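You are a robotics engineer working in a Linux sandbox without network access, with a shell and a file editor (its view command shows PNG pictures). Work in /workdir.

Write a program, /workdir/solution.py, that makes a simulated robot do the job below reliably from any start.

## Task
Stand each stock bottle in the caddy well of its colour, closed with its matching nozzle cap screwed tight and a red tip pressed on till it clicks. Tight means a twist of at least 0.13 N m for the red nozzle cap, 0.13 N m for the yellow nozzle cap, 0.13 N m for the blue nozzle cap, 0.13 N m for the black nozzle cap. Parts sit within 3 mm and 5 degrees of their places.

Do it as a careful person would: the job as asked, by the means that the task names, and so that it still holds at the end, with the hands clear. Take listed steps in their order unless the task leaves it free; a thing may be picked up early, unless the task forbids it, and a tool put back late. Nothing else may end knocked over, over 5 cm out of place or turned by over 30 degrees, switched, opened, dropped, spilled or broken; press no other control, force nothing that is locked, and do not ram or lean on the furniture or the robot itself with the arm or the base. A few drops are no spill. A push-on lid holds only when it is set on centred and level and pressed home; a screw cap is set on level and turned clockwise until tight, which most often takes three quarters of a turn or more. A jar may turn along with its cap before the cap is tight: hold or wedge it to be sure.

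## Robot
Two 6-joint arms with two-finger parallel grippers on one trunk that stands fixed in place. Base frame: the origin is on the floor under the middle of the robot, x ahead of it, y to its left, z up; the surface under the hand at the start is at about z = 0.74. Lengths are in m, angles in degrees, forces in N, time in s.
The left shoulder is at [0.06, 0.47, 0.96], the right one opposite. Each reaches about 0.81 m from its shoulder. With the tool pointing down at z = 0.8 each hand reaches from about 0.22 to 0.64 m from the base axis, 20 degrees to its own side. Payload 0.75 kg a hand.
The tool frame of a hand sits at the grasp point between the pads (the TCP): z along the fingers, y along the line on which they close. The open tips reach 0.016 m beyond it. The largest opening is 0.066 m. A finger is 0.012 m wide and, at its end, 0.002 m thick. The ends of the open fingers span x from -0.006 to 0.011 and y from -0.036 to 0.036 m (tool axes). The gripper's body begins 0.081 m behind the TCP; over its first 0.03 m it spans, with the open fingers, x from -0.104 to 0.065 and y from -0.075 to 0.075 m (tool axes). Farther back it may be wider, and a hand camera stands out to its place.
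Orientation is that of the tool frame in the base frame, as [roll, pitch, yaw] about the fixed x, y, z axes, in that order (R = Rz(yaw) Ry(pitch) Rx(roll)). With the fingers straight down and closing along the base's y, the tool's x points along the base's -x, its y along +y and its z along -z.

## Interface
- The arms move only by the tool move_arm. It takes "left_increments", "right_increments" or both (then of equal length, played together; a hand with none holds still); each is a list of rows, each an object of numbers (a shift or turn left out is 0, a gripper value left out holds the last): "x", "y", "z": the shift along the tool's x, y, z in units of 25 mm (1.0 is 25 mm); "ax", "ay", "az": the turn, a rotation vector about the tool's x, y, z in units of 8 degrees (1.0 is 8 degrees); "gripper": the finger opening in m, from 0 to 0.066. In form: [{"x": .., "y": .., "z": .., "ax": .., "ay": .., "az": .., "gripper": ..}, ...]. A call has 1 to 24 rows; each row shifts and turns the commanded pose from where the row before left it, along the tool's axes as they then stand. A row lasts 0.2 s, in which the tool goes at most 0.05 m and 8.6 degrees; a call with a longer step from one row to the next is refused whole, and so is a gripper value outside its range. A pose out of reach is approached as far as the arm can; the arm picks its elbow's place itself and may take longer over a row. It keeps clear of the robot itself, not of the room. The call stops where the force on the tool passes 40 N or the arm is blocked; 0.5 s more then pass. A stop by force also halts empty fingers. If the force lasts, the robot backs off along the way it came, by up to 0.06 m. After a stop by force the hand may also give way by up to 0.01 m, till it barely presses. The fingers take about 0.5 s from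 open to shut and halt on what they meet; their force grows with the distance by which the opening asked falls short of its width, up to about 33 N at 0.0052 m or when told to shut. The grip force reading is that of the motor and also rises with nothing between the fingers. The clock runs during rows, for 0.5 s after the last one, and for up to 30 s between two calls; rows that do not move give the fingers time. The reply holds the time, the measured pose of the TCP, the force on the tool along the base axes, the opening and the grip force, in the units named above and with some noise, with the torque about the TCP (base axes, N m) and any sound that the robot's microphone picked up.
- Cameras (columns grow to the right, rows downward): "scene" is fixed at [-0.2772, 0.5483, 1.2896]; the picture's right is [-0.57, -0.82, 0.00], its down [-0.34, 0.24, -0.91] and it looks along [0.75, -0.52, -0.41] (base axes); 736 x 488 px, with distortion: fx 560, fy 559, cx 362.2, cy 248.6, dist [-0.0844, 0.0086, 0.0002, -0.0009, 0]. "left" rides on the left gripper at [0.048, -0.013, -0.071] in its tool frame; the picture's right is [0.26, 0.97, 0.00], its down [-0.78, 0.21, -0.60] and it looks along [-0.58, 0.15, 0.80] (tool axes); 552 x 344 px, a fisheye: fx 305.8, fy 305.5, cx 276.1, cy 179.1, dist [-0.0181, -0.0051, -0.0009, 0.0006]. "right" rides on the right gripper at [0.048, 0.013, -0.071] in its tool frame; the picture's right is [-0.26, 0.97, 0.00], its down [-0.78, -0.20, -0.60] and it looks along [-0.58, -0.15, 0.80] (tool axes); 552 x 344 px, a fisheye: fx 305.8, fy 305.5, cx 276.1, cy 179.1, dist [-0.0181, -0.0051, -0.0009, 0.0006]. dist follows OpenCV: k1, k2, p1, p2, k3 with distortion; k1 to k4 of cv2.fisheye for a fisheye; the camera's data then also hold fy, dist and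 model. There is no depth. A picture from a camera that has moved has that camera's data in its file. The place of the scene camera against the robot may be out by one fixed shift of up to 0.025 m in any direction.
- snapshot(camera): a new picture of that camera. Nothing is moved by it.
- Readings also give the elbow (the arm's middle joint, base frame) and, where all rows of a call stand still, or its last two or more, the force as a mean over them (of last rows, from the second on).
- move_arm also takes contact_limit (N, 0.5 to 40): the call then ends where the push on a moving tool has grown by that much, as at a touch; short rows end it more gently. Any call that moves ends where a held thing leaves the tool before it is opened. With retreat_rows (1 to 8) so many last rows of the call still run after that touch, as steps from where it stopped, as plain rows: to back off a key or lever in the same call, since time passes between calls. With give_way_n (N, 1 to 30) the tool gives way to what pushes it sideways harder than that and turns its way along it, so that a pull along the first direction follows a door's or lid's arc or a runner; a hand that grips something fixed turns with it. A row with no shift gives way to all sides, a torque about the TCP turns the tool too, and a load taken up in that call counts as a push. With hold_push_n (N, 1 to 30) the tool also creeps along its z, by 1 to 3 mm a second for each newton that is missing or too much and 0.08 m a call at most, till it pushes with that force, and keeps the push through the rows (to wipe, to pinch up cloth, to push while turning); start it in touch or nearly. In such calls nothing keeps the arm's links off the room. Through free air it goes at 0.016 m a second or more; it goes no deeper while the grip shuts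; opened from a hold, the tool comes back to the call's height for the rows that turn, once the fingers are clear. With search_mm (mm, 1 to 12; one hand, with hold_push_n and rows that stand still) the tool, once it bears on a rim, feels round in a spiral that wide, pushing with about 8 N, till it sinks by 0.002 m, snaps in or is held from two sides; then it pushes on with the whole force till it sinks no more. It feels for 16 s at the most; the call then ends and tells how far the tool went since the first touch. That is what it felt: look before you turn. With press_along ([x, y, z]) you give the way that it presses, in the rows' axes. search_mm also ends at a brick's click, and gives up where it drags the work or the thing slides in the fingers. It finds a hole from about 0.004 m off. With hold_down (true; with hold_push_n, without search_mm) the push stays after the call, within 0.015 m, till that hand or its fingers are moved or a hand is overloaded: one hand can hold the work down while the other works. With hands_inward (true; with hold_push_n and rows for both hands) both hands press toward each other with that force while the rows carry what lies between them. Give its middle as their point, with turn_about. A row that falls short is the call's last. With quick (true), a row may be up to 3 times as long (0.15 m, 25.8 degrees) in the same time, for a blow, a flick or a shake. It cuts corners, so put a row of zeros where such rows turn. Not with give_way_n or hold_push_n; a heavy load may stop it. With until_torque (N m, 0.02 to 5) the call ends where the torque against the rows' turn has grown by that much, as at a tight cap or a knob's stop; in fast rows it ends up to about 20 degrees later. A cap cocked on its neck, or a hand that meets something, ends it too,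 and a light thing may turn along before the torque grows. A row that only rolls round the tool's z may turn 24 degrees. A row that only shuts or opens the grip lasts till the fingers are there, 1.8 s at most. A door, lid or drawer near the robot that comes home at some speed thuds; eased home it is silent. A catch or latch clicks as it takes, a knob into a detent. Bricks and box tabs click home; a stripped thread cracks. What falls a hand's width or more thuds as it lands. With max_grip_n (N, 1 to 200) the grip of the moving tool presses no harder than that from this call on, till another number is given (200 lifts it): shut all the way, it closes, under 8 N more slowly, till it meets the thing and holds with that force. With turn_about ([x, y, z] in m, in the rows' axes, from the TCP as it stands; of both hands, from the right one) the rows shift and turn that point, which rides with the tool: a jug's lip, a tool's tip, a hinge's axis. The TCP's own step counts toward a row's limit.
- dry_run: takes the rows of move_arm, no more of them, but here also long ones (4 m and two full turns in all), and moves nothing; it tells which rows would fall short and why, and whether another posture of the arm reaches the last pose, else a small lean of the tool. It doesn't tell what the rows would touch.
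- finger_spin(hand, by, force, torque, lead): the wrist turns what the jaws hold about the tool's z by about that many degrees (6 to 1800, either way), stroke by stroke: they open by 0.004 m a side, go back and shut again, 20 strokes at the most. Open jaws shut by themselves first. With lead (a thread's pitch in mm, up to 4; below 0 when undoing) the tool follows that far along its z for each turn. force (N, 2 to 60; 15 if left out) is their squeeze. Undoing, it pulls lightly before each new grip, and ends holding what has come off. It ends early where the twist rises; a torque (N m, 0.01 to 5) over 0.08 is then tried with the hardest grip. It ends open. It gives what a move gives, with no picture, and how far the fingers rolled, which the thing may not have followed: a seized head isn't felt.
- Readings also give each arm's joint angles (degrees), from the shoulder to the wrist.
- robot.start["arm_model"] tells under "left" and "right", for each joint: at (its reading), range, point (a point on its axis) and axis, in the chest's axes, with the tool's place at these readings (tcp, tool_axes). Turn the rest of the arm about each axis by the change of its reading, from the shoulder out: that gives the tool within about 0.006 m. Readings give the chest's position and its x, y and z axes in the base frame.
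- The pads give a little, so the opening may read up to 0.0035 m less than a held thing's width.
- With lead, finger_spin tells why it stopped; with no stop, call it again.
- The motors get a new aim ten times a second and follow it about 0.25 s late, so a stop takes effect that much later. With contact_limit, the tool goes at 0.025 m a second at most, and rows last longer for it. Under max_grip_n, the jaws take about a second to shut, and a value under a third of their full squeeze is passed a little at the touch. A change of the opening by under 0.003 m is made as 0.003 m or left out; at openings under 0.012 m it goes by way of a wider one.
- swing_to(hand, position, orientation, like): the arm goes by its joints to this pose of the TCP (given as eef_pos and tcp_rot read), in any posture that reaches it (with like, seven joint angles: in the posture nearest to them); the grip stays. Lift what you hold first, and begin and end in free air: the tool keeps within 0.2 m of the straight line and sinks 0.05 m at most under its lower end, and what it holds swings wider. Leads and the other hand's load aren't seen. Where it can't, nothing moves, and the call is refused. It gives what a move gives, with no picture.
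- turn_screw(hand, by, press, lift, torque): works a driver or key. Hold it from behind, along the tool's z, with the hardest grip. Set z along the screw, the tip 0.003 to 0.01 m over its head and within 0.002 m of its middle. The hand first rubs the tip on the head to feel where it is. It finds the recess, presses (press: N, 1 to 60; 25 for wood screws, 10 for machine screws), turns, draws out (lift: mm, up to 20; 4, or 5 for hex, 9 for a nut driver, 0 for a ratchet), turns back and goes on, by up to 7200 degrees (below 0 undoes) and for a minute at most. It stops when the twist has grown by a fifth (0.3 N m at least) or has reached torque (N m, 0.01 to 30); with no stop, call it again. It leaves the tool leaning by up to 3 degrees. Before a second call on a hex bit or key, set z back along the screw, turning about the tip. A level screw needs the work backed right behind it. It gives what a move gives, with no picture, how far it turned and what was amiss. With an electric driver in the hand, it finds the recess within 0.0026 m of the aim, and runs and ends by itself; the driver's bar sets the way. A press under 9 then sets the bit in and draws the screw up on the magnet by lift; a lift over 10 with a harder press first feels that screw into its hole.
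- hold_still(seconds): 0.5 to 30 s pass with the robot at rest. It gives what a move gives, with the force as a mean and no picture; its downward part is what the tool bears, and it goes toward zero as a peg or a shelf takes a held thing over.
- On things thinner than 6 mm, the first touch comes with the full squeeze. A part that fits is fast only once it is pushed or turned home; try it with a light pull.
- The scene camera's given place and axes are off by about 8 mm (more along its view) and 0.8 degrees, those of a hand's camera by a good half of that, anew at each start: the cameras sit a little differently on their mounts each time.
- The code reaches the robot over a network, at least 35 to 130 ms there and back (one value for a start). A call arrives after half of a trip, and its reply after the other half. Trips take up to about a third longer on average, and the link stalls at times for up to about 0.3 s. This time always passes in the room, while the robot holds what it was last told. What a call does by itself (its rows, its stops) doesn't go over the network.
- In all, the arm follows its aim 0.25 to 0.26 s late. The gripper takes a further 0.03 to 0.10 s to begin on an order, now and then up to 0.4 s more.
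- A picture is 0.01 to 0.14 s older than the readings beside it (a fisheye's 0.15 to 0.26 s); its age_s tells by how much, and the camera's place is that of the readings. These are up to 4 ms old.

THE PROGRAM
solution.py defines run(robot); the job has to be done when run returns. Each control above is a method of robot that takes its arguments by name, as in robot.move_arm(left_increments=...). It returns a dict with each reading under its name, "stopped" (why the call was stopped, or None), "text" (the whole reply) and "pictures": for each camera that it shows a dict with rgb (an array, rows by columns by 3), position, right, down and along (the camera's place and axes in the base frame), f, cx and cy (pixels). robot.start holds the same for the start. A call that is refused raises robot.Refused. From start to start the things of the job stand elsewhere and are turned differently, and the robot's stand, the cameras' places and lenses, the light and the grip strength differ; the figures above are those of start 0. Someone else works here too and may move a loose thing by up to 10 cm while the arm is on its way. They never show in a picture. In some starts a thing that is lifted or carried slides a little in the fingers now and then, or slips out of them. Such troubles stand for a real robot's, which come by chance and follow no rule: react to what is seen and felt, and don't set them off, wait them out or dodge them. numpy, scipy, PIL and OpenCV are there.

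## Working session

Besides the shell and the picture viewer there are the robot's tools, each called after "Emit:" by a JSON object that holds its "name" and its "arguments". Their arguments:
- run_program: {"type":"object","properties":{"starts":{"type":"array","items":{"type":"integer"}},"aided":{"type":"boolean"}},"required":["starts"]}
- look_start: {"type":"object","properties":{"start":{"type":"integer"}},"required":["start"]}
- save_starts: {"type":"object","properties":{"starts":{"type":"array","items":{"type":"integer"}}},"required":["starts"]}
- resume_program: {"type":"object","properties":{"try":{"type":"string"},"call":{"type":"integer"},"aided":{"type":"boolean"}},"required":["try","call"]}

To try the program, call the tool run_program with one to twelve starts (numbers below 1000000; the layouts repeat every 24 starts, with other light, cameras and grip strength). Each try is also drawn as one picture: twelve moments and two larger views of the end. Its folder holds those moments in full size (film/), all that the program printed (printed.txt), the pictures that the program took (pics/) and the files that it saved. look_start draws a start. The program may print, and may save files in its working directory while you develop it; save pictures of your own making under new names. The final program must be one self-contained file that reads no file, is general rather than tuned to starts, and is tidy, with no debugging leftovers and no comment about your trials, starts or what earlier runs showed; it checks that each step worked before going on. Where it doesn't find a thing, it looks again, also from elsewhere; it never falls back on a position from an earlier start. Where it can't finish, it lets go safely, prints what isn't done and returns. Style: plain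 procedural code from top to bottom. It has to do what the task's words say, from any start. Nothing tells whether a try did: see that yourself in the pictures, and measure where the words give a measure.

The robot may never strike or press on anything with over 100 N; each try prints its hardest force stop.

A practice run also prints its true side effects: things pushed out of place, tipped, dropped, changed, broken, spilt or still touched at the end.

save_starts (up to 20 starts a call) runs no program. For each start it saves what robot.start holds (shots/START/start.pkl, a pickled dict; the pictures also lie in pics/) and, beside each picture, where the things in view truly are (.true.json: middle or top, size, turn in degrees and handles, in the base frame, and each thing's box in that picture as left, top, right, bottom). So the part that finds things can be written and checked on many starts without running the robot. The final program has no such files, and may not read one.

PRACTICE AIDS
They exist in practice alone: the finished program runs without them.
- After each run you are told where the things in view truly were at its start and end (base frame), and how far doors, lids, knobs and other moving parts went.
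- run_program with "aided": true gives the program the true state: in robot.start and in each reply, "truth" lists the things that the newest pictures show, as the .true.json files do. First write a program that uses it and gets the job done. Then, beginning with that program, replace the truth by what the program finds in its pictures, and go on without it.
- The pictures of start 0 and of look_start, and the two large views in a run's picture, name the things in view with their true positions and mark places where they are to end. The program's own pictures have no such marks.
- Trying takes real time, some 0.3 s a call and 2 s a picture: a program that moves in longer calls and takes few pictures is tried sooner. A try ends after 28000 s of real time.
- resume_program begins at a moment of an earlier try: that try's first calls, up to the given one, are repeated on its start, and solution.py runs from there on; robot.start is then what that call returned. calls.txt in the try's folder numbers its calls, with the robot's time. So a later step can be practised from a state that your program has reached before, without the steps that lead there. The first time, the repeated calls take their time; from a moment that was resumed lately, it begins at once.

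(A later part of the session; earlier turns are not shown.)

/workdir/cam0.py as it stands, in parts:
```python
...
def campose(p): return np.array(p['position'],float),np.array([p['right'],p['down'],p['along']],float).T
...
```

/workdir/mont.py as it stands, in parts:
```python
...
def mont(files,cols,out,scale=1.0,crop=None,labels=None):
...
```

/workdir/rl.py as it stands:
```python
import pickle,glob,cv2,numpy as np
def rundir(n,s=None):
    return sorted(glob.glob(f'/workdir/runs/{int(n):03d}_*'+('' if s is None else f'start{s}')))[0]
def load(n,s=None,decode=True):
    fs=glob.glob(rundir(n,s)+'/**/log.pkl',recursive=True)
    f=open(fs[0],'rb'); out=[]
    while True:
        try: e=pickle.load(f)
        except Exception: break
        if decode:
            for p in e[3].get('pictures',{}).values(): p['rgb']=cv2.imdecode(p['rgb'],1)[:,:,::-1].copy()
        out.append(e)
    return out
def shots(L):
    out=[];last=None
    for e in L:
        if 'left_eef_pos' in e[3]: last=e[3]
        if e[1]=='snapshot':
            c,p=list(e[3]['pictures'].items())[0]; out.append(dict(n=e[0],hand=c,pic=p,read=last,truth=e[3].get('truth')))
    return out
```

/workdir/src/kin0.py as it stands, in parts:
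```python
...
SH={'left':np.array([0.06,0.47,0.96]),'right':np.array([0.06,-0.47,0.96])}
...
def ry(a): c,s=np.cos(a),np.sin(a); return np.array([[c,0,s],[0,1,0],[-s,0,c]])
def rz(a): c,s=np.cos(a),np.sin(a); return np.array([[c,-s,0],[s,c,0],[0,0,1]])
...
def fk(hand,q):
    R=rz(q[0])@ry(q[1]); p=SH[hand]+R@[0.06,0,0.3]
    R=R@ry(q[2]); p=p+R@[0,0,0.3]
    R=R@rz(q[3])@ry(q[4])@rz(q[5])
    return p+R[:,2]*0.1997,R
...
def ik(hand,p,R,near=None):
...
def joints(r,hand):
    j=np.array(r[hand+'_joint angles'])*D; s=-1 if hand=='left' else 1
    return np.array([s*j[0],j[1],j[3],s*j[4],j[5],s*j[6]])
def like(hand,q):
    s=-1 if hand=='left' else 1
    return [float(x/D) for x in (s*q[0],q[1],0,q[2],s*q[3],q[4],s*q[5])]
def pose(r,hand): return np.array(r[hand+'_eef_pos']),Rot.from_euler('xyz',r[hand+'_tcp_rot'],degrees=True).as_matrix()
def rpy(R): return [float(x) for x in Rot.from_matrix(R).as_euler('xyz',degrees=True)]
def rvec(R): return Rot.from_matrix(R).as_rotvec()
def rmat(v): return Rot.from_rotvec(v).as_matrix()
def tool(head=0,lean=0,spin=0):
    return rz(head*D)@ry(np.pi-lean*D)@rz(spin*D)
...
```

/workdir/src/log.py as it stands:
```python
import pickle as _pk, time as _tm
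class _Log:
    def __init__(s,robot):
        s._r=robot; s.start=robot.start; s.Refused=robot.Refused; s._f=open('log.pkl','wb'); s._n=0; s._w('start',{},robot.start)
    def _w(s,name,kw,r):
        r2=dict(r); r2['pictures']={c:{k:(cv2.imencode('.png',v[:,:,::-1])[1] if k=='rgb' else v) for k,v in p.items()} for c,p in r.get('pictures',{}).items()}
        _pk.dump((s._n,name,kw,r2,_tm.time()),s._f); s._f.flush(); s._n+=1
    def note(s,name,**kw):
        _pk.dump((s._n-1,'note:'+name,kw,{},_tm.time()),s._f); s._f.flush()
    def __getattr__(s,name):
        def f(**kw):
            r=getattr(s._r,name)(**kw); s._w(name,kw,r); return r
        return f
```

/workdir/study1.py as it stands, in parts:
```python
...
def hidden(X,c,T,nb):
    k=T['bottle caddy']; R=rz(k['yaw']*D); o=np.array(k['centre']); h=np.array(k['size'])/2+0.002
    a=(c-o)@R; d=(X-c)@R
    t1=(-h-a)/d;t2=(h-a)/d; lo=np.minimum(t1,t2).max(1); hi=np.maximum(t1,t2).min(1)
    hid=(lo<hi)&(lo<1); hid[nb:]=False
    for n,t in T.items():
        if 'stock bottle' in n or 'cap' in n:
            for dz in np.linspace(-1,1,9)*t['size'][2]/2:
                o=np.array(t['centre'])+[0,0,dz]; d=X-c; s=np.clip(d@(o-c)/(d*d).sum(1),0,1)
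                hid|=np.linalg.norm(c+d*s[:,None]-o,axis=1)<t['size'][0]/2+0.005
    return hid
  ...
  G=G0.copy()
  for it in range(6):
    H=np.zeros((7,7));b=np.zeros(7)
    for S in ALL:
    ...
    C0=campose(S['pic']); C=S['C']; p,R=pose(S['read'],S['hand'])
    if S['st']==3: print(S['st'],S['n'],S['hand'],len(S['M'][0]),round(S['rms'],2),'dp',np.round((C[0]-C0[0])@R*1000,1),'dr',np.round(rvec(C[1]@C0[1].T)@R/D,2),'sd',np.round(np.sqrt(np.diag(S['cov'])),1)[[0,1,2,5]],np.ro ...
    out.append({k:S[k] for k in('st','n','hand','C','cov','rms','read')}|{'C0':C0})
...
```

```bash
cd /workdir; sed -i 's/^G0=.*/G0=np.array([0.075,0.0265,0.008,0.152,0.044,0.048,0.009])/' study1.py
python3 - <<'E'
import re
s=open('/workdir/study1.py').read()
s=s.replace("hid=(lo<hi)&(lo<1); hid[nb:]=False","""hid=(lo<hi)&(lo<1); hid[nb:]=False
    b=T['grey work board']; R=rz(b['yaw']*D); o=np.array(b['centre']); cb=(c-o)@R; Xb=(X-o)@R
    for ax,hh in((0,.32),(1,.1)):
        if abs(cb[ax])>hh: hid[:nb]|=(Xb[:nb,ax]*np.sign(cb[ax])>hh-1e-4)""")
s=s.replace("if S['st']==3: print(S['st']","if 0: print(S['st']").replace("range(6):\n    H","range(10):\n    H")
open('/workdir/study1.py','w').write(s)
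E
python3 study1.py | tail -2
cat > study2.py <<'E'
from cam0 import *; import pickle
from scipy.optimize import least_squares
A=pickle.load(open('study1.pkl','rb'))
def grav(q):
    def z(q):
        R=rz(q[0])@ry(q[1]); e=R@[0.06,0,0.3]; R2=R@ry(q[2]); w=e+R2@[0,0,0.3]; R3=R2@rz(q[3])@ry(q[4])@rz(q[5])
        return 9.81*(0.79*0.68*e[2]+0.32*(e+R2@[0,0,.1])[2]+0.41*(e+R2@[0,0,.25])[2]+0.115*w[2]+0.6*(w+R3@[-0.01,0,0.09])[2])
    return -np.array([(z(q+e*1e-5)-z(q))/1e-5 for e in np.eye(6)])
def res(x,Ss,mode):
    out=[]
    for S in Ss:
        h=S['hand']; p,R=pose(S['read'],h); q=ik(h,p,R,joints(S['read'],h)); c0,R0=S['C0']
        cm=(c0-p)@R+x[6:9]*1e-3; Rm=rmat(x[9:12]*D)@R.T@R0
        g=grav(q)
        p1,R1=fk(h,q+x[:6]*D+(x[12:18]*g*D if mode else 0))
        if mode>1: p1=p1+x[18:21]*1e-3
        e=np.r_[(p1+R1@cm-S['C'][0])*1000,rvec(R1@Rm@S['C'][1].T)/D]
        W=np.linalg.cholesky(np.linalg.inv(S['cov']+np.diag([.3,.3,.3,.05,.05,.05])**2))
        out.append((W.T@e,e))
    return out
for st in(3,27,51):
  for h in SH:
    Ss=[S for S in A if S['st']==st and S['hand']==h and np.sqrt(S['cov'][0,0])<1.5]
    for mode in(0,1):
        pri=np.r_[[3]*6,[5]*3,[.5]*3,[1]*6,[3]*3]
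        r=least_squares(lambda x:np.r_[np.concatenate([a for a,b in res(x,Ss,mode)]),x/pri],np.zeros(21),loss='soft_l1')
        E=np.array([b for a,b in res(r.x,Ss,mode)])
        print(st,h,len(Ss),'cost %.0f'%r.cost,'off',np.round(r.x[:6],2),'mount',np.round(r.x[6:12],1),'c',np.round(r.x[12:18],2) if mode else '','rms',np.round(np.sqrt((E**2).mean(0)),2))
E
python3 study2.py
```

```text
[ 74.89  26.48   8.04 151.77  43.86  49.25   9.  ]
[ 74.89  26.49   8.04 151.78  43.86  49.25   9.  ]
3 left 3 cost 139 off [ -1.94   0.71 -14.06   2.87  11.68   0.4 ] mount [ 5.5 -5.  62.6 -0.2 -0.3  0. ] c  rms [ 3.38  5.23 18.8   0.18  1.63  1.48]
3 left 3 cost 114 off [ -1.13 -10.02 -32.55   0.7   -0.31   0.88] mount [ 5.4 -4.6  0.1 -2.4 -1.1  0. ] c [-0.    1.39  8.93  0.04 -0.06 -0.  ] rms [ 7.22  7.68 11.49  0.48  2.26  1.32]
3 right 12 cost 34 off [ 0.07  0.8  -1.03 -1.29  1.67 -1.24] mount [-6.3 -4.3 -3.1  0.1  0.  -0. ] c  rms [0.75 0.62 1.52 0.05 0.14 0.04]
3 right 12 cost 29 off [ 0.06  1.27 -1.33 -1.28  1.59 -1.24] mount [-6.  -4.3 -3.9  0.1  0.  -0. ] c [ 0.   -0.06  0.09 -0.46 -0.47 -0.03] rms [0.86 0.65 1.33 0.09 0.17 0.04]
27 left 4 cost 98 off [-1.74  0.45 -0.66  2.73 -1.71 -0.3 ] mount [-4.1  1.6 -0.  -0.4 -0.5 -0. ] c  rms [12.24  2.27 12.25  1.65  2.82  0.8 ]
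27 left 4 cost 98 off [-1.7   0.16  0.13  2.68 -1.59 -0.24] mount [-4.   1.4  0.9 -0.5 -0.5 -0. ] c [-0.    0.03 -0.25  0.05 -0.03 -0.01] rms [12.24  2.24 12.25  1.65  2.82  0.8 ]
27 right 11 cost 188 off [ 0.07  0.88 -1.05 -1.34  1.74 -1.52] mount [ 2.8  4.2 -5.3 -0.3 -0.  -0.1] c  rms [3.38 5.9  4.69 1.12 0.71 0.64]
27 right 11 cost 183 off [ 0.06  1.3  -1.36 -1.32  1.64 -1.52] mount [ 3.1  4.2 -5.7 -0.3  0.  -0.1] c [ 0.   -0.06  0.1  -1.62  0.    0.13] rms [3.36 5.94 4.72 1.11 0.7  0.64]
51 left 4 cost 149 off [-1.61  0.01 -0.97  2.86 -0.82  0.25] mount [ 5.3 -0.8 -9.5 -0.  -0.2  0. ] c  rms [29.31  5.7  13.35  0.41  4.5   0.13]
51 left 4 cost 148 off [-1.46 -1.08  0.23  2.62 -0.25  0.46] mount [ 5.3 -2.  -4.7 -0.3 -0.3  0. ] c [ 0.    0.11 -0.46  0.04 -0.03  0.  ] rms [29.18  5.6  13.34  0.42  4.5   0.14]
51 right 12 cost 37 off [ 0.01  0.8  -1.   -1.29  1.71 -1.22] mount [ 0.4  1.1 -2.8 -0.2 -0.1 -0. ] c  rms [0.72 0.99 0.81 0.08 0.16 0.05]
51 right 12 cost 28 off [-0.    1.4  -1.42 -1.29  1.63 -1.22] mount [ 0.8  1.1 -3.9 -0.2 -0.2 -0. ] c [-0.   -0.07  0.12 -0.38 -0.54 -0.03] rms [0.68 0.88 0.65 0.06 0.14 0.05]
```

```bash
cd /workdir; python3 -c "
from rl import *; from cam0 import *
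L=load(6,3)
for i,e in enumerate(L[:40]):
    if e[1]=='snapshot':
        h='right'; a,b=L[i-2][3],L[i-1][3]; pa,Ra=pose(a,h); pb,Rb=pose(b,h); c,Rc=campose(e[3]['pictures'][h])
        print(e[0],round(a['t']-L[i-4][3].get('t',0),1),'settle',np.round((pb-pa)*1000,1),np.round(rvec(Ra.T@Rb)/D,2),'cam',np.round((c-pb)@Rb*1000,1),np.round(Rb.T@Rc[:,2],3),'jn',np.round((joints(b,h)-ik(h,pb,Rb))/D,2),b['right_contact_force'],b['right_torque'])
print(L[3][3]['text'])
print([round(L[i+1][4]-L[i][4],1) for i in range(20)])
"
cat > exp/e2.py <<'E'
def run(robot):
    robot=_Log(robot)
    def go(hand,p,R,pic=True):
        p=np.array(p,float); q=ik(hand,p,R)
        if q is None: print('no ik',p); return
        try: r=robot.swing_to(hand=hand,position=[float(x) for x in p],orientation=rpy(R),like=like(hand,q))
        except robot.Refused as e: print('refused',p); return
        r=robot.hold_still(seconds=0.5)
        if pic: robot.snapshot(camera=hand)
    go('right',[0.25,-0.42,1.05],tool(),False)
    for h,s in(('left',1),('right',-1)):
        for p,a in POSES:
            R=tool(s*a[0],a[1],s*a[2])
            if len(a)>3: R=R@ry(-a[3]*D)
            go(h,[p[0],s*p[1],p[2]],R)
        for g in [0.039,0.014]:
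            robot.move_arm(**{h+'_increments':[{'gripper':g},{},{}]}); robot.snapshot(camera=h)
    robot.snapshot(camera='scene')
POSES=[([0.30,0.10,1.05],(0,0,0)),([0.33,0.05,0.98],(-50,0,0)),([0.36,0.0,1.0],(-55,30,70)),([0.45,0.05,1.0],(-47,45,160)),([0.40,0.12,1.0],(-45,80,165)),([0.52,0.28,1.02],(-20,40,160)),
 ([0.45,0.25,1.0],(-90,15,0)),([0.42,0.15,1.0],(-10,25,-90)),([0.22,0.20,1.0],(-20,-15,0)),([0.45,0.36,1.05],(0,0,0)),([0.27,0.33,1.08],(0,0,0)),([0.25,0.42,1.0],(0,-15,0))]
E
cat src/kin0.py src/log.py exp/e2.py > solution.py
python3 -c "
exec(open('solution.py').read())
for p,a in POSES: print(p,a,np.round(ik('left',np.array(p),tool(*a))/D))
"
```

```text
5 2.1 settle [ 0.4  0.6 -0.4] [-0.1 -0.  -0. ] cam [ 48.9  12.6 -70.7] [-0.577 -0.153  0.803] jn [-0.01  0.08 -0.08  0.04 -0.02 -0.01] [-3.3, -3.8, -0.7] [-0.05, 0.09, 0.07]
8 1.3 settle [ 0.1  0.  -0.1] [0. 0. 0.] cam [ 48.7  12.8 -70.9] [-0.577 -0.154  0.802] jn [ 0.    0.14 -0.06  0.04  0.03 -0.08] [0.5, 0.4, -0.1] [-0.07, 0.04, 0.06]
11 1.9 settle [0.1 0.1 0.1] [ 0.  -0.  -0.2] cam [ 49.3  12.7 -71. ] [-0.576 -0.153  0.803] jn [ 0.01  0.1  -0.14 -0.03  0.11 -0.08] [-2.2, -1.9, 0.0] [-0.03, 0.03, -0.07]
14 1.4 settle [0.1 0.1 0.1] [-0.03  0.03  0.09] cam [ 49.2  12.5 -71.3] [-0.576 -0.152  0.803] jn [-0.05  0.11 -0.15  0.04  0.01 -0.03] [-4.2, -6.7, -1.2] [0.03, -0.06, 0.07]
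17 1.9 settle [-0.1 -0.2 -0.1] [0. 0. 0.] cam [ 48.7  12.9 -71. ] [-0.576 -0.153  0.803] jn [-0.07  0.13 -0.13  0.05  0.12 -0.17] [3.9, 5.1, -0.5] [-0.06, 0.04, -0.03]
20 1.2 settle [0.4 0.5 0. ] [-0.1  0.   0.1] cam [ 49.3  12.9 -70.9] [-0.576 -0.153  0.803] jn [ 0.03  0.14 -0.1   0.01  0.1  -0.07] [-3.7, -3.5, -0.2] [0.04, -0.09, -0.05]
23 1.8 settle [-0.3 -0.3 -0.3] [0. 0. 0.] cam [ 48.8  12.8 -71. ] [-0.576 -0.153  0.803] jn [-0.05  0.15 -0.2   0.03  0.12 -0.12] [2.6, 2.8, 0.4] [-0.06, 0.03, -0.08]
26 1.5 settle [-0.1 -0.1  0.5] [-0.   0.1 -0. ] cam [ 49.4  12.8 -71.1] [-0.577 -0.153  0.802] jn [ 0.1   0.02 -0.03 -0.    0.    0.  ] [0.1, -1.2, -2.3] [0.0, -0.06, -0.06]
29 2.1 settle [ 0.7  0.3 -0.5] [ 0.    0.01 -0.3 ] cam [ 49.3  13.  -70.9] [-0.577 -0.152  0.803] jn [ 0.03  0.1  -0.16 -0.02  0.1  -0.  ] [-4.5, -2.3, -0.3] [-0.03, 0.07, -0.07]
32 2.1 settle [-0.2 -0.1 -0.4] [0.1 0.  0.1] cam [ 48.8  12.8 -71. ] [-0.576 -0.152  0.803] jn [-0.01  0.12 -0.17  0.08  0.09 -0.14] [1.6, -0.9, 1.5] [0.01, 0.03, -0.01]
35 1.3 settle [0.4 0.4 0.1] [ 0.  -0.1  0. ] cam [ 48.6  12.5 -70.9] [-0.575 -0.153  0.804] jn [-0.1   0.15 -0.13  0.15  0.07 -0.14] [-3.3, -3.1, 0.5] [0.04, -0.07, 0.06]
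38 1.5 settle [-0.1 -0.4 -0.3] [ 0.1  0.1 -0.1] cam [ 48.9  12.5 -70.8] [-0.576 -0.152  0.803] jn [-0.09  0.18 -0.18  0.05  0.1  -0.12] [-3.8, -3.1, 0.9] [0.09, 0.01, -0.06]
t: 3.9
left_eef_pos: [0.2499, 0.3988, 1.0473]
left_tcp_rot: [179.8, -0.7, 179.9]
left_contact_force: [1.6, -1.7, 1.7]
left_torque: [0.02, -0.02, 0.05]
left_opening: 0.0659
left_gripper_force: 0.1
left_joint angles: [20.5, -29.2, 0.0, 120.0, 0.0, 90.0, 20.4]
left_elbow: [-0.0279, 0.5032, 1.251]
right_eef_pos: [0.3257, -0.1044, 0.9418]
right_tcp_rot: [-178.5, -1.0, -179.2]
right_contact_force: [-3.5, -3.9, -1.2]
right_torque: [-0.05, 0.03, 0.1]
right_opening: 0.0659
right_gripper_force: 0.0
right_joint angles: [54.0, 22.0, 0.0, 82.4, 0.0, 77.5, 53.1]
right_elbow: [0.158, -0.3351, 1.216]
chest position: [-0.0, -0.0, 0.96]
chest axes: [[1.0, 0.0, 0.0], [0.0, 1.0, 0.0], [0.0, 0.0, 1.0]]
[1.6, 0.9, 0.9, 1.0, 1.5, 1.7, 0.9, 1.4, 1.9, 0.9, 1.9, 1.1, 0.9, 1.3, 1.2, 0.8, 1.8, 1.2, 0.7, 1.3]
[0.3, 0.1, 1.05] (0, 0, 0) [-57.  16.  70.   0.  94. -57.]
[0.33, 0.05, 0.98] (-50, 0, 0) [-57.  29.  63.   0.  88.  -7.]
[0.36, 0.0, 1.0] (-55, 30, 70) [-58.  21.  78.   2.  51.  66.]
[0.45, 0.05, 1.0] (-47, 45, 160) [-47.  17.  90.   0.  28. 160.]
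[0.4, 0.12, 1.0] (-45, 80, 165) [-46.   5. 132.  -2. -37. 167.]
[0.52, 0.28, 1.02] (-20, 40, 160) [-23.   4. 102.   4.  34. 154.]
[0.45, 0.25, 1.0] (-90, 15, 0) [-23.  13.  85. -14.  76.  69.]
[0.42, 0.15, 1.0] (-10, 25, -90) [ -48.   11.   90.   18.   59. -134.]
[0.22, 0.2, 1.0] (-20, -15, 0) [-54.   1. 102.  -8.  90. -33.]
[0.45, 0.36, 1.05] (0, 0, 0) [-16.   9.  81.   0.  90. -16.]
[0.27, 0.33, 1.08] (0, 0, 0) [-34. -20. 107.   0.  93. -34.]
[0.25, 0.42, 1.0] (0, -15, 0) [-12. -20. 123.  -3.  91. -11.]
```

Emit:
{"name": "run_program", "arguments": {"starts": [48,49,50,51,52,53,54,55,56,57,58,59], "aided": true}}

```text
start 48: the program ran to its end; ended at 81 s after 83 calls; force stops 0; side effects: none; picture: runs/007_start48/film.png
truly, at the start (base frame, m): bottle caddy middle [0.493, -0.015, 0.773], turned -90.0 degrees; red stock bottle middle [0.617, 0.413, 0.766], turned -27.0 degrees; yellow stock bottle middle [0.41, 0.289, 0.83], turned 9.0 degrees; blue stock bottle middle [0.48, 0.21, 0.83], turned 177.0 degrees; black stock bottle middle [0.359, 0.176, 0.83], turned 140.0 degrees; red nozzle cap middle [0.344, -0.271, 0.763], turned -27.0 degrees; red nozzle tip middle [0.356, 0.083, 0.755], turned -148.0 degrees; yellow nozzle cap middle [0.5, -0.295, 0.766], turned 90.0 degrees; red nozzle tip middle [0.383, 0.011, 0.755], turned 106.0 degrees; blue nozzle cap middle [0.423, -0.311, 0.766], turned -114.0 degrees; red nozzle tip middle [0.39, 0.118, 0.755], turned -36.0 degrees; black nozzle cap middle [0.543, -0.236, 0.766], turned -29.0 degrees; red nozzle tip middle [0.46, -0.202, 0.755], turned 52.0 degrees; grey work board middle [0.455, -0.015, 0.744], turned -90.0 degrees; stock leaflet middle [0.73, 0.029, 0.873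], turned -82.0 degrees
truly, at the end (base frame, m): bottle caddy middle [0.493, -0.015, 0.773], turned -90.0 degrees; red stock bottle middle [0.617, 0.413, 0.766], turned -27.0 degrees; yellow stock bottle middle [0.41, 0.289, 0.83], turned 9.0 degrees; blue stock bottle middle [0.48, 0.21, 0.83], turned 177.0 degrees; black stock bottle middle [0.359, 0.176, 0.83], turned 140.0 degrees; red nozzle cap middle [0.344, -0.271, 0.763], turned -27.0 degrees; red nozzle tip middle [0.356, 0.083, 0.755], turned -148.0 degrees; yellow nozzle cap middle [0.5, -0.295, 0.766], turned 90.0 degrees; red nozzle tip middle [0.383, 0.011, 0.755], turned 106.0 degrees; blue nozzle cap middle [0.423, -0.311, 0.766], turned -114.0 degrees; red nozzle tip middle [0.39, 0.118, 0.755], turned -36.0 degrees; black nozzle cap middle [0.543, -0.236, 0.766], turned -29.0 degrees; red nozzle tip middle [0.46, -0.202, 0.755], turned 52.0 degrees

start 49: the program ran to its end; ended at 78 s after 83 calls; force stops 0; side effects: sb black is still touched; picture: runs/007_start49/film.png
truly, at the start (base frame, m): bottle caddy middle [0.413, -0.133, 0.773], turned 2.0 degrees; red stock bottle middle [0.449, -0.001, 0.83], turned 33.0 degrees; yellow stock bottle middle [0.334, 0.25, 0.83], turned 12.0 degrees; blue stock bottle middle [0.483, 0.144, 0.83], turned 7.0 degrees; black stock bottle middle [0.308, 0.162, 0.83], turned 91.0 degrees; red nozzle cap middle [0.521, -0.342, 0.762], turned -96.0 degrees; red nozzle tip middle [0.308, -0.031, 0.755], turned -77.0 degrees; yellow nozzle cap middle [0.422, -0.319, 0.766], turned 8.0 degrees; red nozzle tip middle [0.284, 0.104, 0.746], turned -158.0 degrees; blue nozzle cap middle [0.286, -0.296, 0.761], turned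 97.0 degrees; red nozzle tip middle [0.337, 0.024, 0.755], turned -32.0 degrees; black nozzle cap middle [0.499, -0.277, 0.766], turned -74.0 degrees; red nozzle tip middle [0.328, -0.219, 0.755], turned 34.0 degrees; grey work board middle [0.405, -0.065, 0.744], turned -90.0 degrees; blue tie-dyed t-shirt middle [0.622, -0.554, 0.772], its own corners (two of the hem, then the upper outer ends) [[0.701, -0.549, 0.741], [0.629, -0.559, 0.741], [0.572, -0.456, 0.741], [0.677, -0.631, 0.741]], the middle of its top edge [0.538, -0.532, 0.745], 20% lying open
truly, at the end (base frame, m): bottle caddy middle [0.413, -0.133, 0.773], turned 2.0 degrees; red stock bottle middle [0.449, -0.001, 0.83], turned 33.0 degrees; yellow stock bottle middle [0.334, 0.25, 0.83], turned 12.0 degrees; blue stock bottle middle [0.483, 0.144, 0.83], turned 6.0 degrees; black stock bottle middle [0.241, 0.168, 0.805], turned 94.0 degrees; red nozzle cap middle [0.521, -0.342, 0.762], turned -96.0 degrees; red nozzle tip middle [0.31, -0.031, 0.755], turned 3.0 degrees; yellow nozzle cap middle [0.422, -0.319, 0.766], turned 8.0 degrees; red nozzle tip middle [0.284, 0.104, 0.746], turned -158.0 degrees; blue nozzle cap middle [0.286, -0.296, 0.761], turned 97.0 degrees; red nozzle tip middle [0.338, 0.026, 0.755], turned 48.0 degrees; black nozzle cap middle [0.499, -0.277, 0.766], turned -74.0 degrees; red nozzle tip middle [0.326, -0.217, 0.755], turned 119.0 degrees

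start 50: the program ran to its end; ended at 80 s after 83 calls; force stops 0; side effects: none; picture: runs/007_start50/film.png
truly, at the start (base frame, m): bottle caddy middle [0.493, -0.015, 0.773], turned -90.0 degrees; red stock bottle middle [0.512, 0.295, 0.83], turned 15.0 degrees; yellow stock bottle middle [0.407, 0.408, 0.765], turned 2.0 degrees; blue stock bottle middle [0.505, 0.189, 0.83], turned -86.0 degrees; black stock bottle middle [0.361, 0.15, 0.83], turned -83.0 degrees; red nozzle cap middle [0.319, -0.314, 0.757], turned 78.0 degrees; red nozzle tip middle [0.415, 0.108, 0.755], turned -46.0 degrees; yellow nozzle cap middle [0.565, -0.266, 0.763], turned -26.0 degrees; red nozzle tip middle [0.422, 0.069, 0.755], turned 12.0 degrees; blue nozzle cap middle [0.378, -0.218, 0.766], turned 11.0 degrees; red nozzle tip middle [0.428, -0.022, 0.755], turned -36.0 degrees; black nozzle cap middle [0.443, -0.233, 0.766], turned -57.0 degrees; red nozzle tip middle [0.374, -0.149, 0.755], turned 1.0 degrees; grey work board middle [0.455, -0.015, 0.744], turned -90.0 degrees
truly, at the end (base frame, m): bottle caddy middle [0.493, -0.015, 0.773], turned -90.0 degrees; red stock bottle middle [0.512, 0.295, 0.83], turned 15.0 degrees; yellow stock bottle middle [0.407, 0.408, 0.765], turned 2.0 degrees; blue stock bottle middle [0.505, 0.189, 0.83], turned -86.0 degrees; black stock bottle middle [0.361, 0.15, 0.83], turned -83.0 degrees; red nozzle cap middle [0.319, -0.314, 0.757], turned 78.0 degrees; red nozzle tip middle [0.415, 0.108, 0.755], turned -46.0 degrees; yellow nozzle cap middle [0.565, -0.266, 0.763], turned -26.0 degrees; red nozzle tip middle [0.422, 0.069, 0.755], turned 12.0 degrees; blue nozzle cap middle [0.378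, -0.218, 0.766], turned 11.0 degrees; red nozzle tip middle [0.428, -0.022, 0.755], turned -36.0 degrees; black nozzle cap middle [0.443, -0.233, 0.766], turned -57.0 degrees; red nozzle tip middle [0.374, -0.149, 0.755], turned 1.0 degrees

start 51: the program ran to its end; ended at 82 s after 83 calls; force stops 0; side effects: none; picture: runs/007_start51/film.png
truly, at the start (base frame, m): bottle caddy middle [0.493, -0.015, 0.773], turned -90.0 degrees; red stock bottle middle [0.535, 0.303, 0.83], turned 173.0 degrees; yellow stock bottle middle [0.455, 0.286, 0.83], turned 58.0 degrees; blue stock bottle middle [0.543, 0.214, 0.83], turned -51.0 degrees; black stock bottle middle [0.399, 0.168, 0.83], turned 106.0 degrees; red nozzle cap middle [0.402, -0.266, 0.766], turned -143.0 degrees; red nozzle tip middle [0.347, 0.002, 0.751], turned -178.0 degrees; yellow nozzle cap middle [0.317, -0.248, 0.757], turned 47.0 degrees; red nozzle tip middle [0.36, 0.048, 0.755], turned 101.0 degrees; blue nozzle cap middle [0.573, -0.238, 0.762], turned 59.0 degrees; red nozzle tip middle [0.396, -0.016, 0.755], turned 70.0 degrees; black nozzle cap middle [0.483, -0.271, 0.766], turned 80.0 degrees; red nozzle tip middle [0.421, -0.155, 0.755], turned 47.0 degrees; grey work board middle [0.455, -0.015, 0.744], turned -90.0 degrees
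truly, at the end (base frame, m): bottle caddy middle [0.493, -0.015, 0.773], turned -90.0 degrees; red stock bottle middle [0.535, 0.303, 0.83], turned 173.0 degrees; yellow stock bottle middle [0.455, 0.286, 0.83], turned 58.0 degrees; blue stock bottle middle [0.543, 0.214, 0.83], turned -51.0 degrees; black stock bottle middle [0.399, 0.168, 0.83], turned 106.0 degrees; red nozzle tip middle [0.347, 0.002, 0.751], turned -178.0 degrees; yellow nozzle cap middle [0.317, -0.248, 0.757], turned 47.0 degrees; red nozzle tip middle [0.36, 0.048, 0.755], turned 101.0 degrees; red nozzle tip middle [0.396, -0.016, 0.755], turned 70.0 degrees; red nozzle tip middle [0.421, -0.155, 0.755], turned 47.0 degrees

start 52: the program ran to its end; ended at 82 s after 83 calls; force stops 0; side effects: none; picture: runs/007_start52/film.png
truly, at the start (base frame, m): bottle caddy middle [0.493, -0.015, 0.773], turned -90.0 degrees; red stock bottle middle [0.665, 0.348, 0.766], turned -87.0 degrees; yellow stock bottle middle [0.418, 0.268, 0.83], turned -76.0 degrees; blue stock bottle middle [0.525, 0.186, 0.83], turned -32.0 degrees; black stock bottle middle [0.406, 0.169, 0.83], turned 92.0 degrees; red nozzle cap middle [0.451, -0.235, 0.766], turned 175.0 degrees; red nozzle tip middle [0.389, -0.014, 0.755], turned -13.0 degrees; yellow nozzle cap middle [0.509, -0.273, 0.766], turned -9.0 degrees; red nozzle tip middle [0.418, 0.017, 0.755], turned -53.0 degrees; blue nozzle cap middle [0.319, -0.263, 0.757], turned -74.0 degrees; red nozzle tip middle [0.384, 0.111, 0.755], turned 33.0 degrees; black nozzle cap middle [0.549, -0.218, 0.766], turned 84.0 degrees; red nozzle tip middle [0.382, -0.152, 0.755], turned -1.0 degrees; grey work board middle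 [0.455, -0.015, 0.744], turned -90.0 degrees
truly, at the end (base frame, m): bottle caddy middle [0.493, -0.015, 0.773], turned -90.0 degrees; red stock bottle middle [0.665, 0.348, 0.766], turned -87.0 degrees; yellow stock bottle middle [0.418, 0.268, 0.83], turned -76.0 degrees; blue stock bottle middle [0.525, 0.186, 0.83], turned -32.0 degrees; black stock bottle middle [0.406, 0.169, 0.83], turned 92.0 degrees; red nozzle cap middle [0.451, -0.235, 0.766], turned 175.0 degrees; red nozzle tip middle [0.389, -0.014, 0.755], turned -13.0 degrees; yellow nozzle cap middle [0.509, -0.273, 0.766], turned -9.0 degrees; red nozzle tip middle [0.418, 0.017, 0.755], turned -53.0 degrees; blue nozzle cap middle [0.319, -0.263, 0.757], turned -74.0 degrees; red nozzle tip middle [0.384, 0.111, 0.755], turned 33.0 degrees; black nozzle cap middle [0.549, -0.218, 0.766], turned 84.0 degrees; red nozzle tip middle [0.382, -0.152, 0.755], turned -1.0 degrees

start 53: the program ran to its end; ended at 82 s after 83 calls; force stops 0; side effects: none; picture: runs/007_start53/film.png
truly, at the start (base frame, m): bottle caddy middle [0.493, -0.015, 0.773], turned -90.0 degrees; red stock bottle middle [0.549, 0.265, 0.83], turned -10.0 degrees; yellow stock bottle middle [0.415, 0.301, 0.83], turned 61.0 degrees; blue stock bottle middle [0.505, 0.189, 0.83], turned -86.0 degrees; black stock bottle middle [0.371, 0.228, 0.83], turned 90.0 degrees; red nozzle cap middle [0.396, -0.303, 0.766], turned 18.0 degrees; red nozzle tip middle [0.416, 0.111, 0.755], turned 74.0 degrees; yellow nozzle cap middle [0.46, -0.303, 0.766], turned 119.0 degrees; red nozzle tip middle [0.369, 0.004, 0.755], turned -30.0 degrees; blue nozzle cap middle [0.314, -0.257, 0.757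], turned 159.0 degrees; red nozzle tip middle [0.366, 0.101, 0.755], turned -65.0 degrees; black nozzle cap middle [0.541, -0.232, 0.766], turned -41.0 degrees; red nozzle tip middle [0.334, -0.12, 0.746], turned 175.0 degrees; grey work board middle [0.455, -0.015, 0.744], turned -90.0 degrees; stock leaflet middle [0.732, 0.041, 0.873], turned -84.0 degrees
truly, at the end (base frame, m): bottle caddy middle [0.493, -0.015, 0.773], turned -90.0 degrees; red stock bottle middle [0.549, 0.265, 0.83], turned -10.0 degrees; yellow stock bottle middle [0.415, 0.301, 0.83], turned 61.0 degrees; blue stock bottle middle [0.505, 0.189, 0.83], turned -86.0 degrees; black stock bottle middle [0.371, 0.228, 0.83], turned 90.0 degrees; red nozzle cap middle [0.396, -0.303, 0.766], turned 18.0 degrees; red nozzle tip middle [0.416, 0.111, 0.755], turned 74.0 degrees; yellow nozzle cap middle [0.46, -0.303, 0.766], turned 119.0 degrees; red nozzle tip middle [0.369, 0.004, 0.755], turned -30.0 degrees; blue nozzle cap middle [0.314, -0.257, 0.757], turned 159.0 degrees; red nozzle tip middle [0.366, 0.101, 0.755], turned -65.0 degrees; black nozzle cap middle [0.541, -0.232, 0.766], turned -41.0 degrees; red nozzle tip middle [0.334, -0.12, 0.746], turned 175.0 degrees

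start 54: the program ran to its end; ended at 80 s after 83 calls; force stops 0; side effects: none; picture: runs/007_start54/film.png
truly, at the start (base frame, m): bottle caddy middle [0.512, -0.098, 0.772], turned 88.0 degrees; red stock bottle middle [0.454, 0.3, 0.83], turned -52.0 degrees; yellow stock bottle middle [0.365, 0.299, 0.83], turned 125.0 degrees; blue stock bottle middle [0.455, 0.189, 0.83], turned -86.0 degrees; black stock bottle middle [0.334, 0.206, 0.83], turned 88.0 degrees; red nozzle cap middle [0.31, -0.284, 0.766], turned 157.0 degrees; red nozzle tip middle [0.347, -0.011, 0.755], turned -17.0 degrees; yellow nozzle cap middle [0.45, -0.295, 0.766], turned 90.0 degrees; red nozzle tip middle [0.397, -0.012, 0.755], turned -77.0 degrees; blue nozzle cap middle [0.389, -0.225, 0.766], turned 128.0 degrees; red nozzle tip middle [0.387, 0.081, 0.755], turned 16.0 degrees; black nozzle cap middle [0.523, -0.294, 0.762], turned -155.0 degrees; red nozzle tip middle [0.339, -0.155, 0.755], turned 80.0 degrees; grey work board middle [0.405, -0.015, 0.744], turned -90.0 degrees; stock leaflet middle [0.697, -0.037, 0.873], turned -94.0 degrees
truly, at the end (base frame, m): bottle caddy middle [0.512, -0.098, 0.772], turned 88.0 degrees; red stock bottle middle [0.454, 0.3, 0.83], turned -52.0 degrees; yellow stock bottle middle [0.365, 0.299, 0.83], turned 125.0 degrees; blue stock bottle middle [0.455, 0.189, 0.83], turned -86.0 degrees; black stock bottle middle [0.334, 0.206, 0.83], turned 88.0 degrees; red nozzle cap middle [0.31, -0.284, 0.766], turned 157.0 degrees; red nozzle tip middle [0.347, -0.011, 0.755], turned -17.0 degrees; red nozzle tip middle [0.397, -0.012, 0.755], turned -77.0 degrees; blue nozzle cap middle [0.389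, -0.225, 0.766], turned 128.0 degrees; red nozzle tip middle [0.387, 0.081, 0.755], turned 16.0 degrees; red nozzle tip middle [0.339, -0.155, 0.755], turned 80.0 degrees; blue tie-dyed t-shirt middle [0.622, -0.504, 0.772], its own corners (two of the hem, then the upper outer ends) [[0.701, -0.499, 0.741], [0.629, -0.509, 0.741], [0.572, -0.406, 0.741], [0.677, -0.581, 0.741]], the middle of its top edge [0.538, -0.482, 0.745], 20% lying open

start 55: the program ran to its end; ended at 86 s after 83 calls; force stops 0; side effects: none; picture: runs/007_start55/film.png
truly, at the start (base frame, m): bottle caddy middle [0.543, -0.015, 0.773], turned -90.0 degrees; red stock bottle middle [0.567, 0.299, 0.83], turned 120.0 degrees; yellow stock bottle middle [0.468, 0.424, 0.765], turned 2.0 degrees; blue stock bottle middle [0.555, 0.189, 0.83], turned -86.0 degrees; black stock bottle middle [0.406, 0.179, 0.83], turned -164.0 degrees; red nozzle cap middle [0.43, -0.287, 0.766], turned -136.0 degrees; red nozzle tip middle [0.463, 0.141, 0.755], turned 100.0 degrees; yellow nozzle cap middle [0.5, -0.294, 0.766], turned -127.0 degrees; red nozzle tip middle [0.412, 0.029, 0.755], turned 99.0 degrees; blue nozzle cap middle [0.356, -0.268, 0.757], turned -44.0 degrees; red nozzle tip middle [0.41, 0.128, 0.755], turned 84.0 degrees; black nozzle cap middle [0.55, -0.22, 0.766], turned 90.0 degrees; red nozzle tip middle [0.446, -0.074, 0.755], turned 54.0 degrees; grey work board middle [0.505, -0.015, 0.744], turned -90.0 degrees
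truly, at the end (base frame, m): bottle caddy middle [0.543, -0.015, 0.773], turned -90.0 degrees; red stock bottle middle [0.567, 0.299, 0.83], turned 120.0 degrees; yellow stock bottle middle [0.468, 0.424, 0.765], turned 2.0 degrees; blue stock bottle middle [0.555, 0.189, 0.83], turned -86.0 degrees; black stock bottle middle [0.406, 0.179, 0.83], turned -164.0 degrees; red nozzle cap middle [0.43, -0.287, 0.766], turned -136.0 degrees; red nozzle tip middle [0.463, 0.141, 0.755], turned 100.0 degrees; yellow nozzle cap middle [0.5, -0.294, 0.766], turned -127.0 degrees; red nozzle tip middle [0.412, 0.029, 0.755], turned 99.0 degrees; blue nozzle cap middle [0.356, -0.268, 0.757], turned -44.0 degrees; red nozzle tip middle [0.41, 0.128, 0.755], turned 84.0 degrees; black nozzle cap middle [0.55, -0.22, 0.766], turned 90.0 degrees; red nozzle tip middle [0.446, -0.074, 0.755], turned 54.0 degrees

start 56: the program ran to its end; ended at 83 s after 83 calls; force stops 0; side effects: none; picture: runs/007_start56/film.png
truly, at the start (base frame, m): bottle caddy middle [0.484, -0.066, 0.773], turned 94.0 degrees; red stock bottle middle [0.455, 0.222, 0.83], turned -98.0 degrees; yellow stock bottle middle [0.41, 0.367, 0.766], turned -1.0 degrees; blue stock bottle middle [0.455, 0.139, 0.83], turned -86.0 degrees; black stock bottle middle [0.314, 0.154, 0.83], turned 104.0 degrees; red nozzle cap middle [0.41, -0.364, 0.766], turned -98.0 degrees; red nozzle tip middle [0.341, 0.065, 0.755], turned -29.0 degrees; yellow nozzle cap middle [0.331, -0.272, 0.766], turned -5.0 degrees; red nozzle tip middle [0.315, -0.014, 0.755], turned -33.0 degrees; blue nozzle cap middle [0.29, -0.331, 0.762], turned 113.0 degrees; red nozzle tip middle [0.368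, -0.016, 0.755], turned 61.0 degrees; black nozzle cap middle [0.519, -0.312, 0.762], turned -68.0 degrees; red nozzle tip middle [0.381, 0.113, 0.755], turned -9.0 degrees; grey work board middle [0.405, -0.065, 0.744], turned -90.0 degrees; stock leaflet middle [0.677, -0.106, 0.873], turned -96.0 degrees
truly, at the end (base frame, m): bottle caddy middle [0.484, -0.066, 0.773], turned 94.0 degrees; red stock bottle middle [0.455, 0.222, 0.83], turned -98.0 degrees; yellow stock bottle middle [0.41, 0.367, 0.766], turned -1.0 degrees; blue stock bottle middle [0.455, 0.139, 0.83], turned -86.0 degrees; black stock bottle middle [0.314, 0.154, 0.83], turned 104.0 degrees; red nozzle cap middle [0.41, -0.364, 0.766], turned -98.0 degrees; red nozzle tip middle [0.341, 0.065, 0.755], turned -29.0 degrees; yellow nozzle cap middle [0.331, -0.272, 0.766], turned -5.0 degrees; red nozzle tip middle [0.315, -0.014, 0.755], turned -33.0 degrees; blue nozzle cap middle [0.29, -0.331, 0.762], turned 113.0 degrees; red nozzle tip middle [0.368, -0.016, 0.755], turned 61.0 degrees; black nozzle cap middle [0.519, -0.312, 0.762], turned -68.0 degrees; red nozzle tip middle [0.381, 0.113, 0.755], turned -9.0 degrees

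start 57: the program ran to its end; ended at 84 s after 83 calls; force stops 0; side effects: none; picture: runs/007_start57/film.png
truly, at the start (base frame, m): bottle caddy middle [0.53, -0.03, 0.773], turned -107.0 degrees; red stock bottle middle [0.552, 0.292, 0.83], turned 45.0 degrees; yellow stock bottle middle [0.471, 0.28, 0.83], turned 171.0 degrees; blue stock bottle middle [0.438, 0.197, 0.83], turned -125.0 degrees; black stock bottle middle [0.365, 0.184, 0.83], turned -89.0 degrees; red nozzle cap middle [0.568, -0.261, 0.762], turned 150.0 degrees; red nozzle tip middle [0.373, 0.094, 0.755], turned -57.0 degrees; yellow nozzle cap middle [0.485, -0.247, 0.766], turned -85.0 degrees; red nozzle tip middle [0.403, -0.048, 0.755], turned 62.0 degrees; blue nozzle cap middle [0.345, -0.304, 0.763], turned -36.0 degrees; red nozzle tip middle [0.406, 0.052, 0.755], turned -24.0 degrees; black nozzle cap middle [0.42, -0.235, 0.766], turned 73.0 degrees; red nozzle tip middle [0.586, 0.171, 0.746], turned 71.0 degrees; grey work board middle [0.455, -0.015, 0.744], turned -90.0 degrees
truly, at the end (base frame, m): bottle caddy middle [0.53, -0.03, 0.773], turned -107.0 degrees; red stock bottle middle [0.552, 0.292, 0.83], turned 45.0 degrees; yellow stock bottle middle [0.471, 0.28, 0.83], turned 171.0 degrees; blue stock bottle middle [0.438, 0.197, 0.83], turned -125.0 degrees; black stock bottle middle [0.365, 0.184, 0.83], turned -89.0 degrees; red nozzle cap middle [0.568, -0.261, 0.762], turned 150.0 degrees; red nozzle tip middle [0.373, 0.094, 0.755], turned -57.0 degrees; yellow nozzle cap middle [0.485, -0.247, 0.766], turned -85.0 degrees; red nozzle tip middle [0.403, -0.048, 0.755], turned 62.0 degrees; blue nozzle cap middle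 [0.345, -0.304, 0.763], turned -36.0 degrees; red nozzle tip middle [0.406, 0.052, 0.755], turned -24.0 degrees; black nozzle cap middle [0.42, -0.235, 0.766], turned 73.0 degrees; red nozzle tip middle [0.586, 0.171, 0.746], turned 71.0 degrees

start 58: the program ran to its end; ended at 85 s after 83 calls; force stops 0; side effects: none; picture: runs/007_start58/film.png
truly, at the start (base frame, m): bottle caddy middle [0.543, -0.015, 0.773], turned -90.0 degrees; red stock bottle middle [0.58, 0.302, 0.83], turned 13.0 degrees; yellow stock bottle middle [0.412, 0.293, 0.83], turned -131.0 degrees; blue stock bottle middle [0.555, 0.189, 0.83], turned -86.0 degrees; black stock bottle middle [0.423, 0.169, 0.83], turned -131.0 degrees; red nozzle cap middle [0.368, -0.306, 0.757], turned 133.0 degrees; red nozzle tip middle [0.384, -0.024, 0.746], turned 134.0 degrees; yellow nozzle cap middle [0.353, -0.219, 0.757], turned -30.0 degrees; red nozzle tip middle [0.468, 0.003, 0.755], turned -70.0 degrees; blue nozzle cap middle [0.455, -0.289, 0.766], turned -102.0 degrees; red nozzle tip middle [0.415, 0.006, 0.755], turned 43.0 degrees; black nozzle cap middle [0.579, -0.249, 0.766], turned -49.0 degrees; red nozzle tip middle [0.622, 0.115, 0.746], turned 30.0 degrees; grey work board middle [0.505, -0.015, 0.744], turned -90.0 degrees
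truly, at the end (base frame, m): bottle caddy middle [0.543, -0.015, 0.773], turned -90.0 degrees; red stock bottle middle [0.58, 0.302, 0.83], turned 13.0 degrees; yellow stock bottle middle [0.412, 0.293, 0.83], turned -131.0 degrees; blue stock bottle middle [0.555, 0.189, 0.83], turned -86.0 degrees; black stock bottle middle [0.423, 0.169, 0.83], turned -131.0 degrees; red nozzle cap middle [0.368, -0.306, 0.757], turned 133.0 degrees; red nozzle tip middle [0.384, -0.024, 0.746], turned 134.0 degrees; yellow nozzle cap middle [0.353, -0.219, 0.757], turned -30.0 degrees; red nozzle tip middle [0.468, 0.003, 0.755], turned -70.0 degrees; blue nozzle cap middle [0.455, -0.289, 0.766], turned -102.0 degrees; red nozzle tip middle [0.415, 0.006, 0.755], turned 43.0 degrees; black nozzle cap middle [0.579, -0.249, 0.766], turned -49.0 degrees; red nozzle tip middle [0.622, 0.115, 0.746], turned 30.0 degrees

start 59: the program ran to its end; ended at 81 s after 83 calls; force stops 0; side effects: none; picture: runs/007_start59/film.png
truly, at the start (base frame, m): bottle caddy middle [0.543, -0.015, 0.773], turned -90.0 degrees; red stock bottle middle [0.51, 0.301, 0.83], turned -112.0 degrees; yellow stock bottle middle [0.412, 0.262, 0.83], turned -3.0 degrees; blue stock bottle middle [0.57, 0.192, 0.83], turned 66.0 degrees; black stock bottle middle [0.455, 0.189, 0.83], turned -80.0 degrees; red nozzle cap middle [0.541, -0.3, 0.766], turned -57.0 degrees; red nozzle tip middle [0.45, 0.124, 0.755], turned 106.0 degrees; yellow nozzle cap middle [0.586, -0.234, 0.766], turned -115.0 degrees; red nozzle tip middle [0.476, 0.075, 0.755], turned 82.0 degrees; blue nozzle cap middle [0.462, -0.307, 0.766], turned -75.0 degrees; red nozzle tip middle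 [0.428, -0.037, 0.755], turned -33.0 degrees; black nozzle cap middle [0.392, -0.28, 0.762], turned -20.0 degrees; red nozzle tip middle [0.505, -0.19, 0.755], turned -6.0 degrees; grey work board middle [0.505, -0.015, 0.744], turned -90.0 degrees; stock leaflet middle [0.768, -0.041, 0.873], turned -86.0 degrees
truly, at the end (base frame, m): bottle caddy middle [0.543, -0.015, 0.773], turned -90.0 degrees; red stock bottle middle [0.51, 0.301, 0.83], turned -112.0 degrees; yellow stock bottle middle [0.412, 0.262, 0.83], turned -3.0 degrees; blue stock bottle middle [0.57, 0.192, 0.83], turned 66.0 degrees; black stock bottle middle [0.455, 0.189, 0.83], turned -80.0 degrees; red nozzle cap middle [0.541, -0.3, 0.766], turned -57.0 degrees; red nozzle tip middle [0.45, 0.124, 0.755], turned 106.0 degrees; yellow nozzle cap middle [0.586, -0.234, 0.766], turned -115.0 degrees; red nozzle tip middle [0.476, 0.075, 0.755], turned 82.0 degrees; blue nozzle cap middle [0.462, -0.307, 0.766], turned -75.0 degrees; red nozzle tip middle [0.428, -0.037, 0.755], turned -33.0 degrees; black nozzle cap middle [0.392, -0.28, 0.762], turned -20.0 degrees; red nozzle tip middle [0.505, -0.19, 0.755], turned -6.0 degrees
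```

```bash
cd /workdir; python3 -c "
from rl import *; from mont import *
L=load(7,49)
for e in L:
    if e[1]=='snapshot' and e[0]<30:
        print(e[0],[t['centre'] for t in e[3]['truth'] if t['name'].startswith('black stock')])
    if 'sound' in e[3].get('text','') or 'heard' in e[3].get('text',''): print(e[0],[l for l in e[3]['text'].split('\n') if 'sound' in l or 'heard' in l])
S=shots(load(7,52))
S=[s for s in S if s['hand']!='scene' and s['read'][s['hand']+'_opening']>0.06]
mont([s['pic']['rgb'][:,:,::-1].copy() for s in S],4,'v/a.png',0.8,labels=[s['n'] for s in S])
"
```

```text
5 [[0.308, 0.162, 0.83]]
8 [[0.308, 0.162, 0.83]]
11 [[0.308, 0.162, 0.83]]
14 [[0.308, 0.162, 0.83]]
17 [[0.305, 0.168, 0.831]]
20 [[0.24, 0.168, 0.805]]
23 [[0.24, 0.168, 0.805]]
26 [[0.24, 0.168, 0.805]]
29 [[0.24, 0.168, 0.805]]
```

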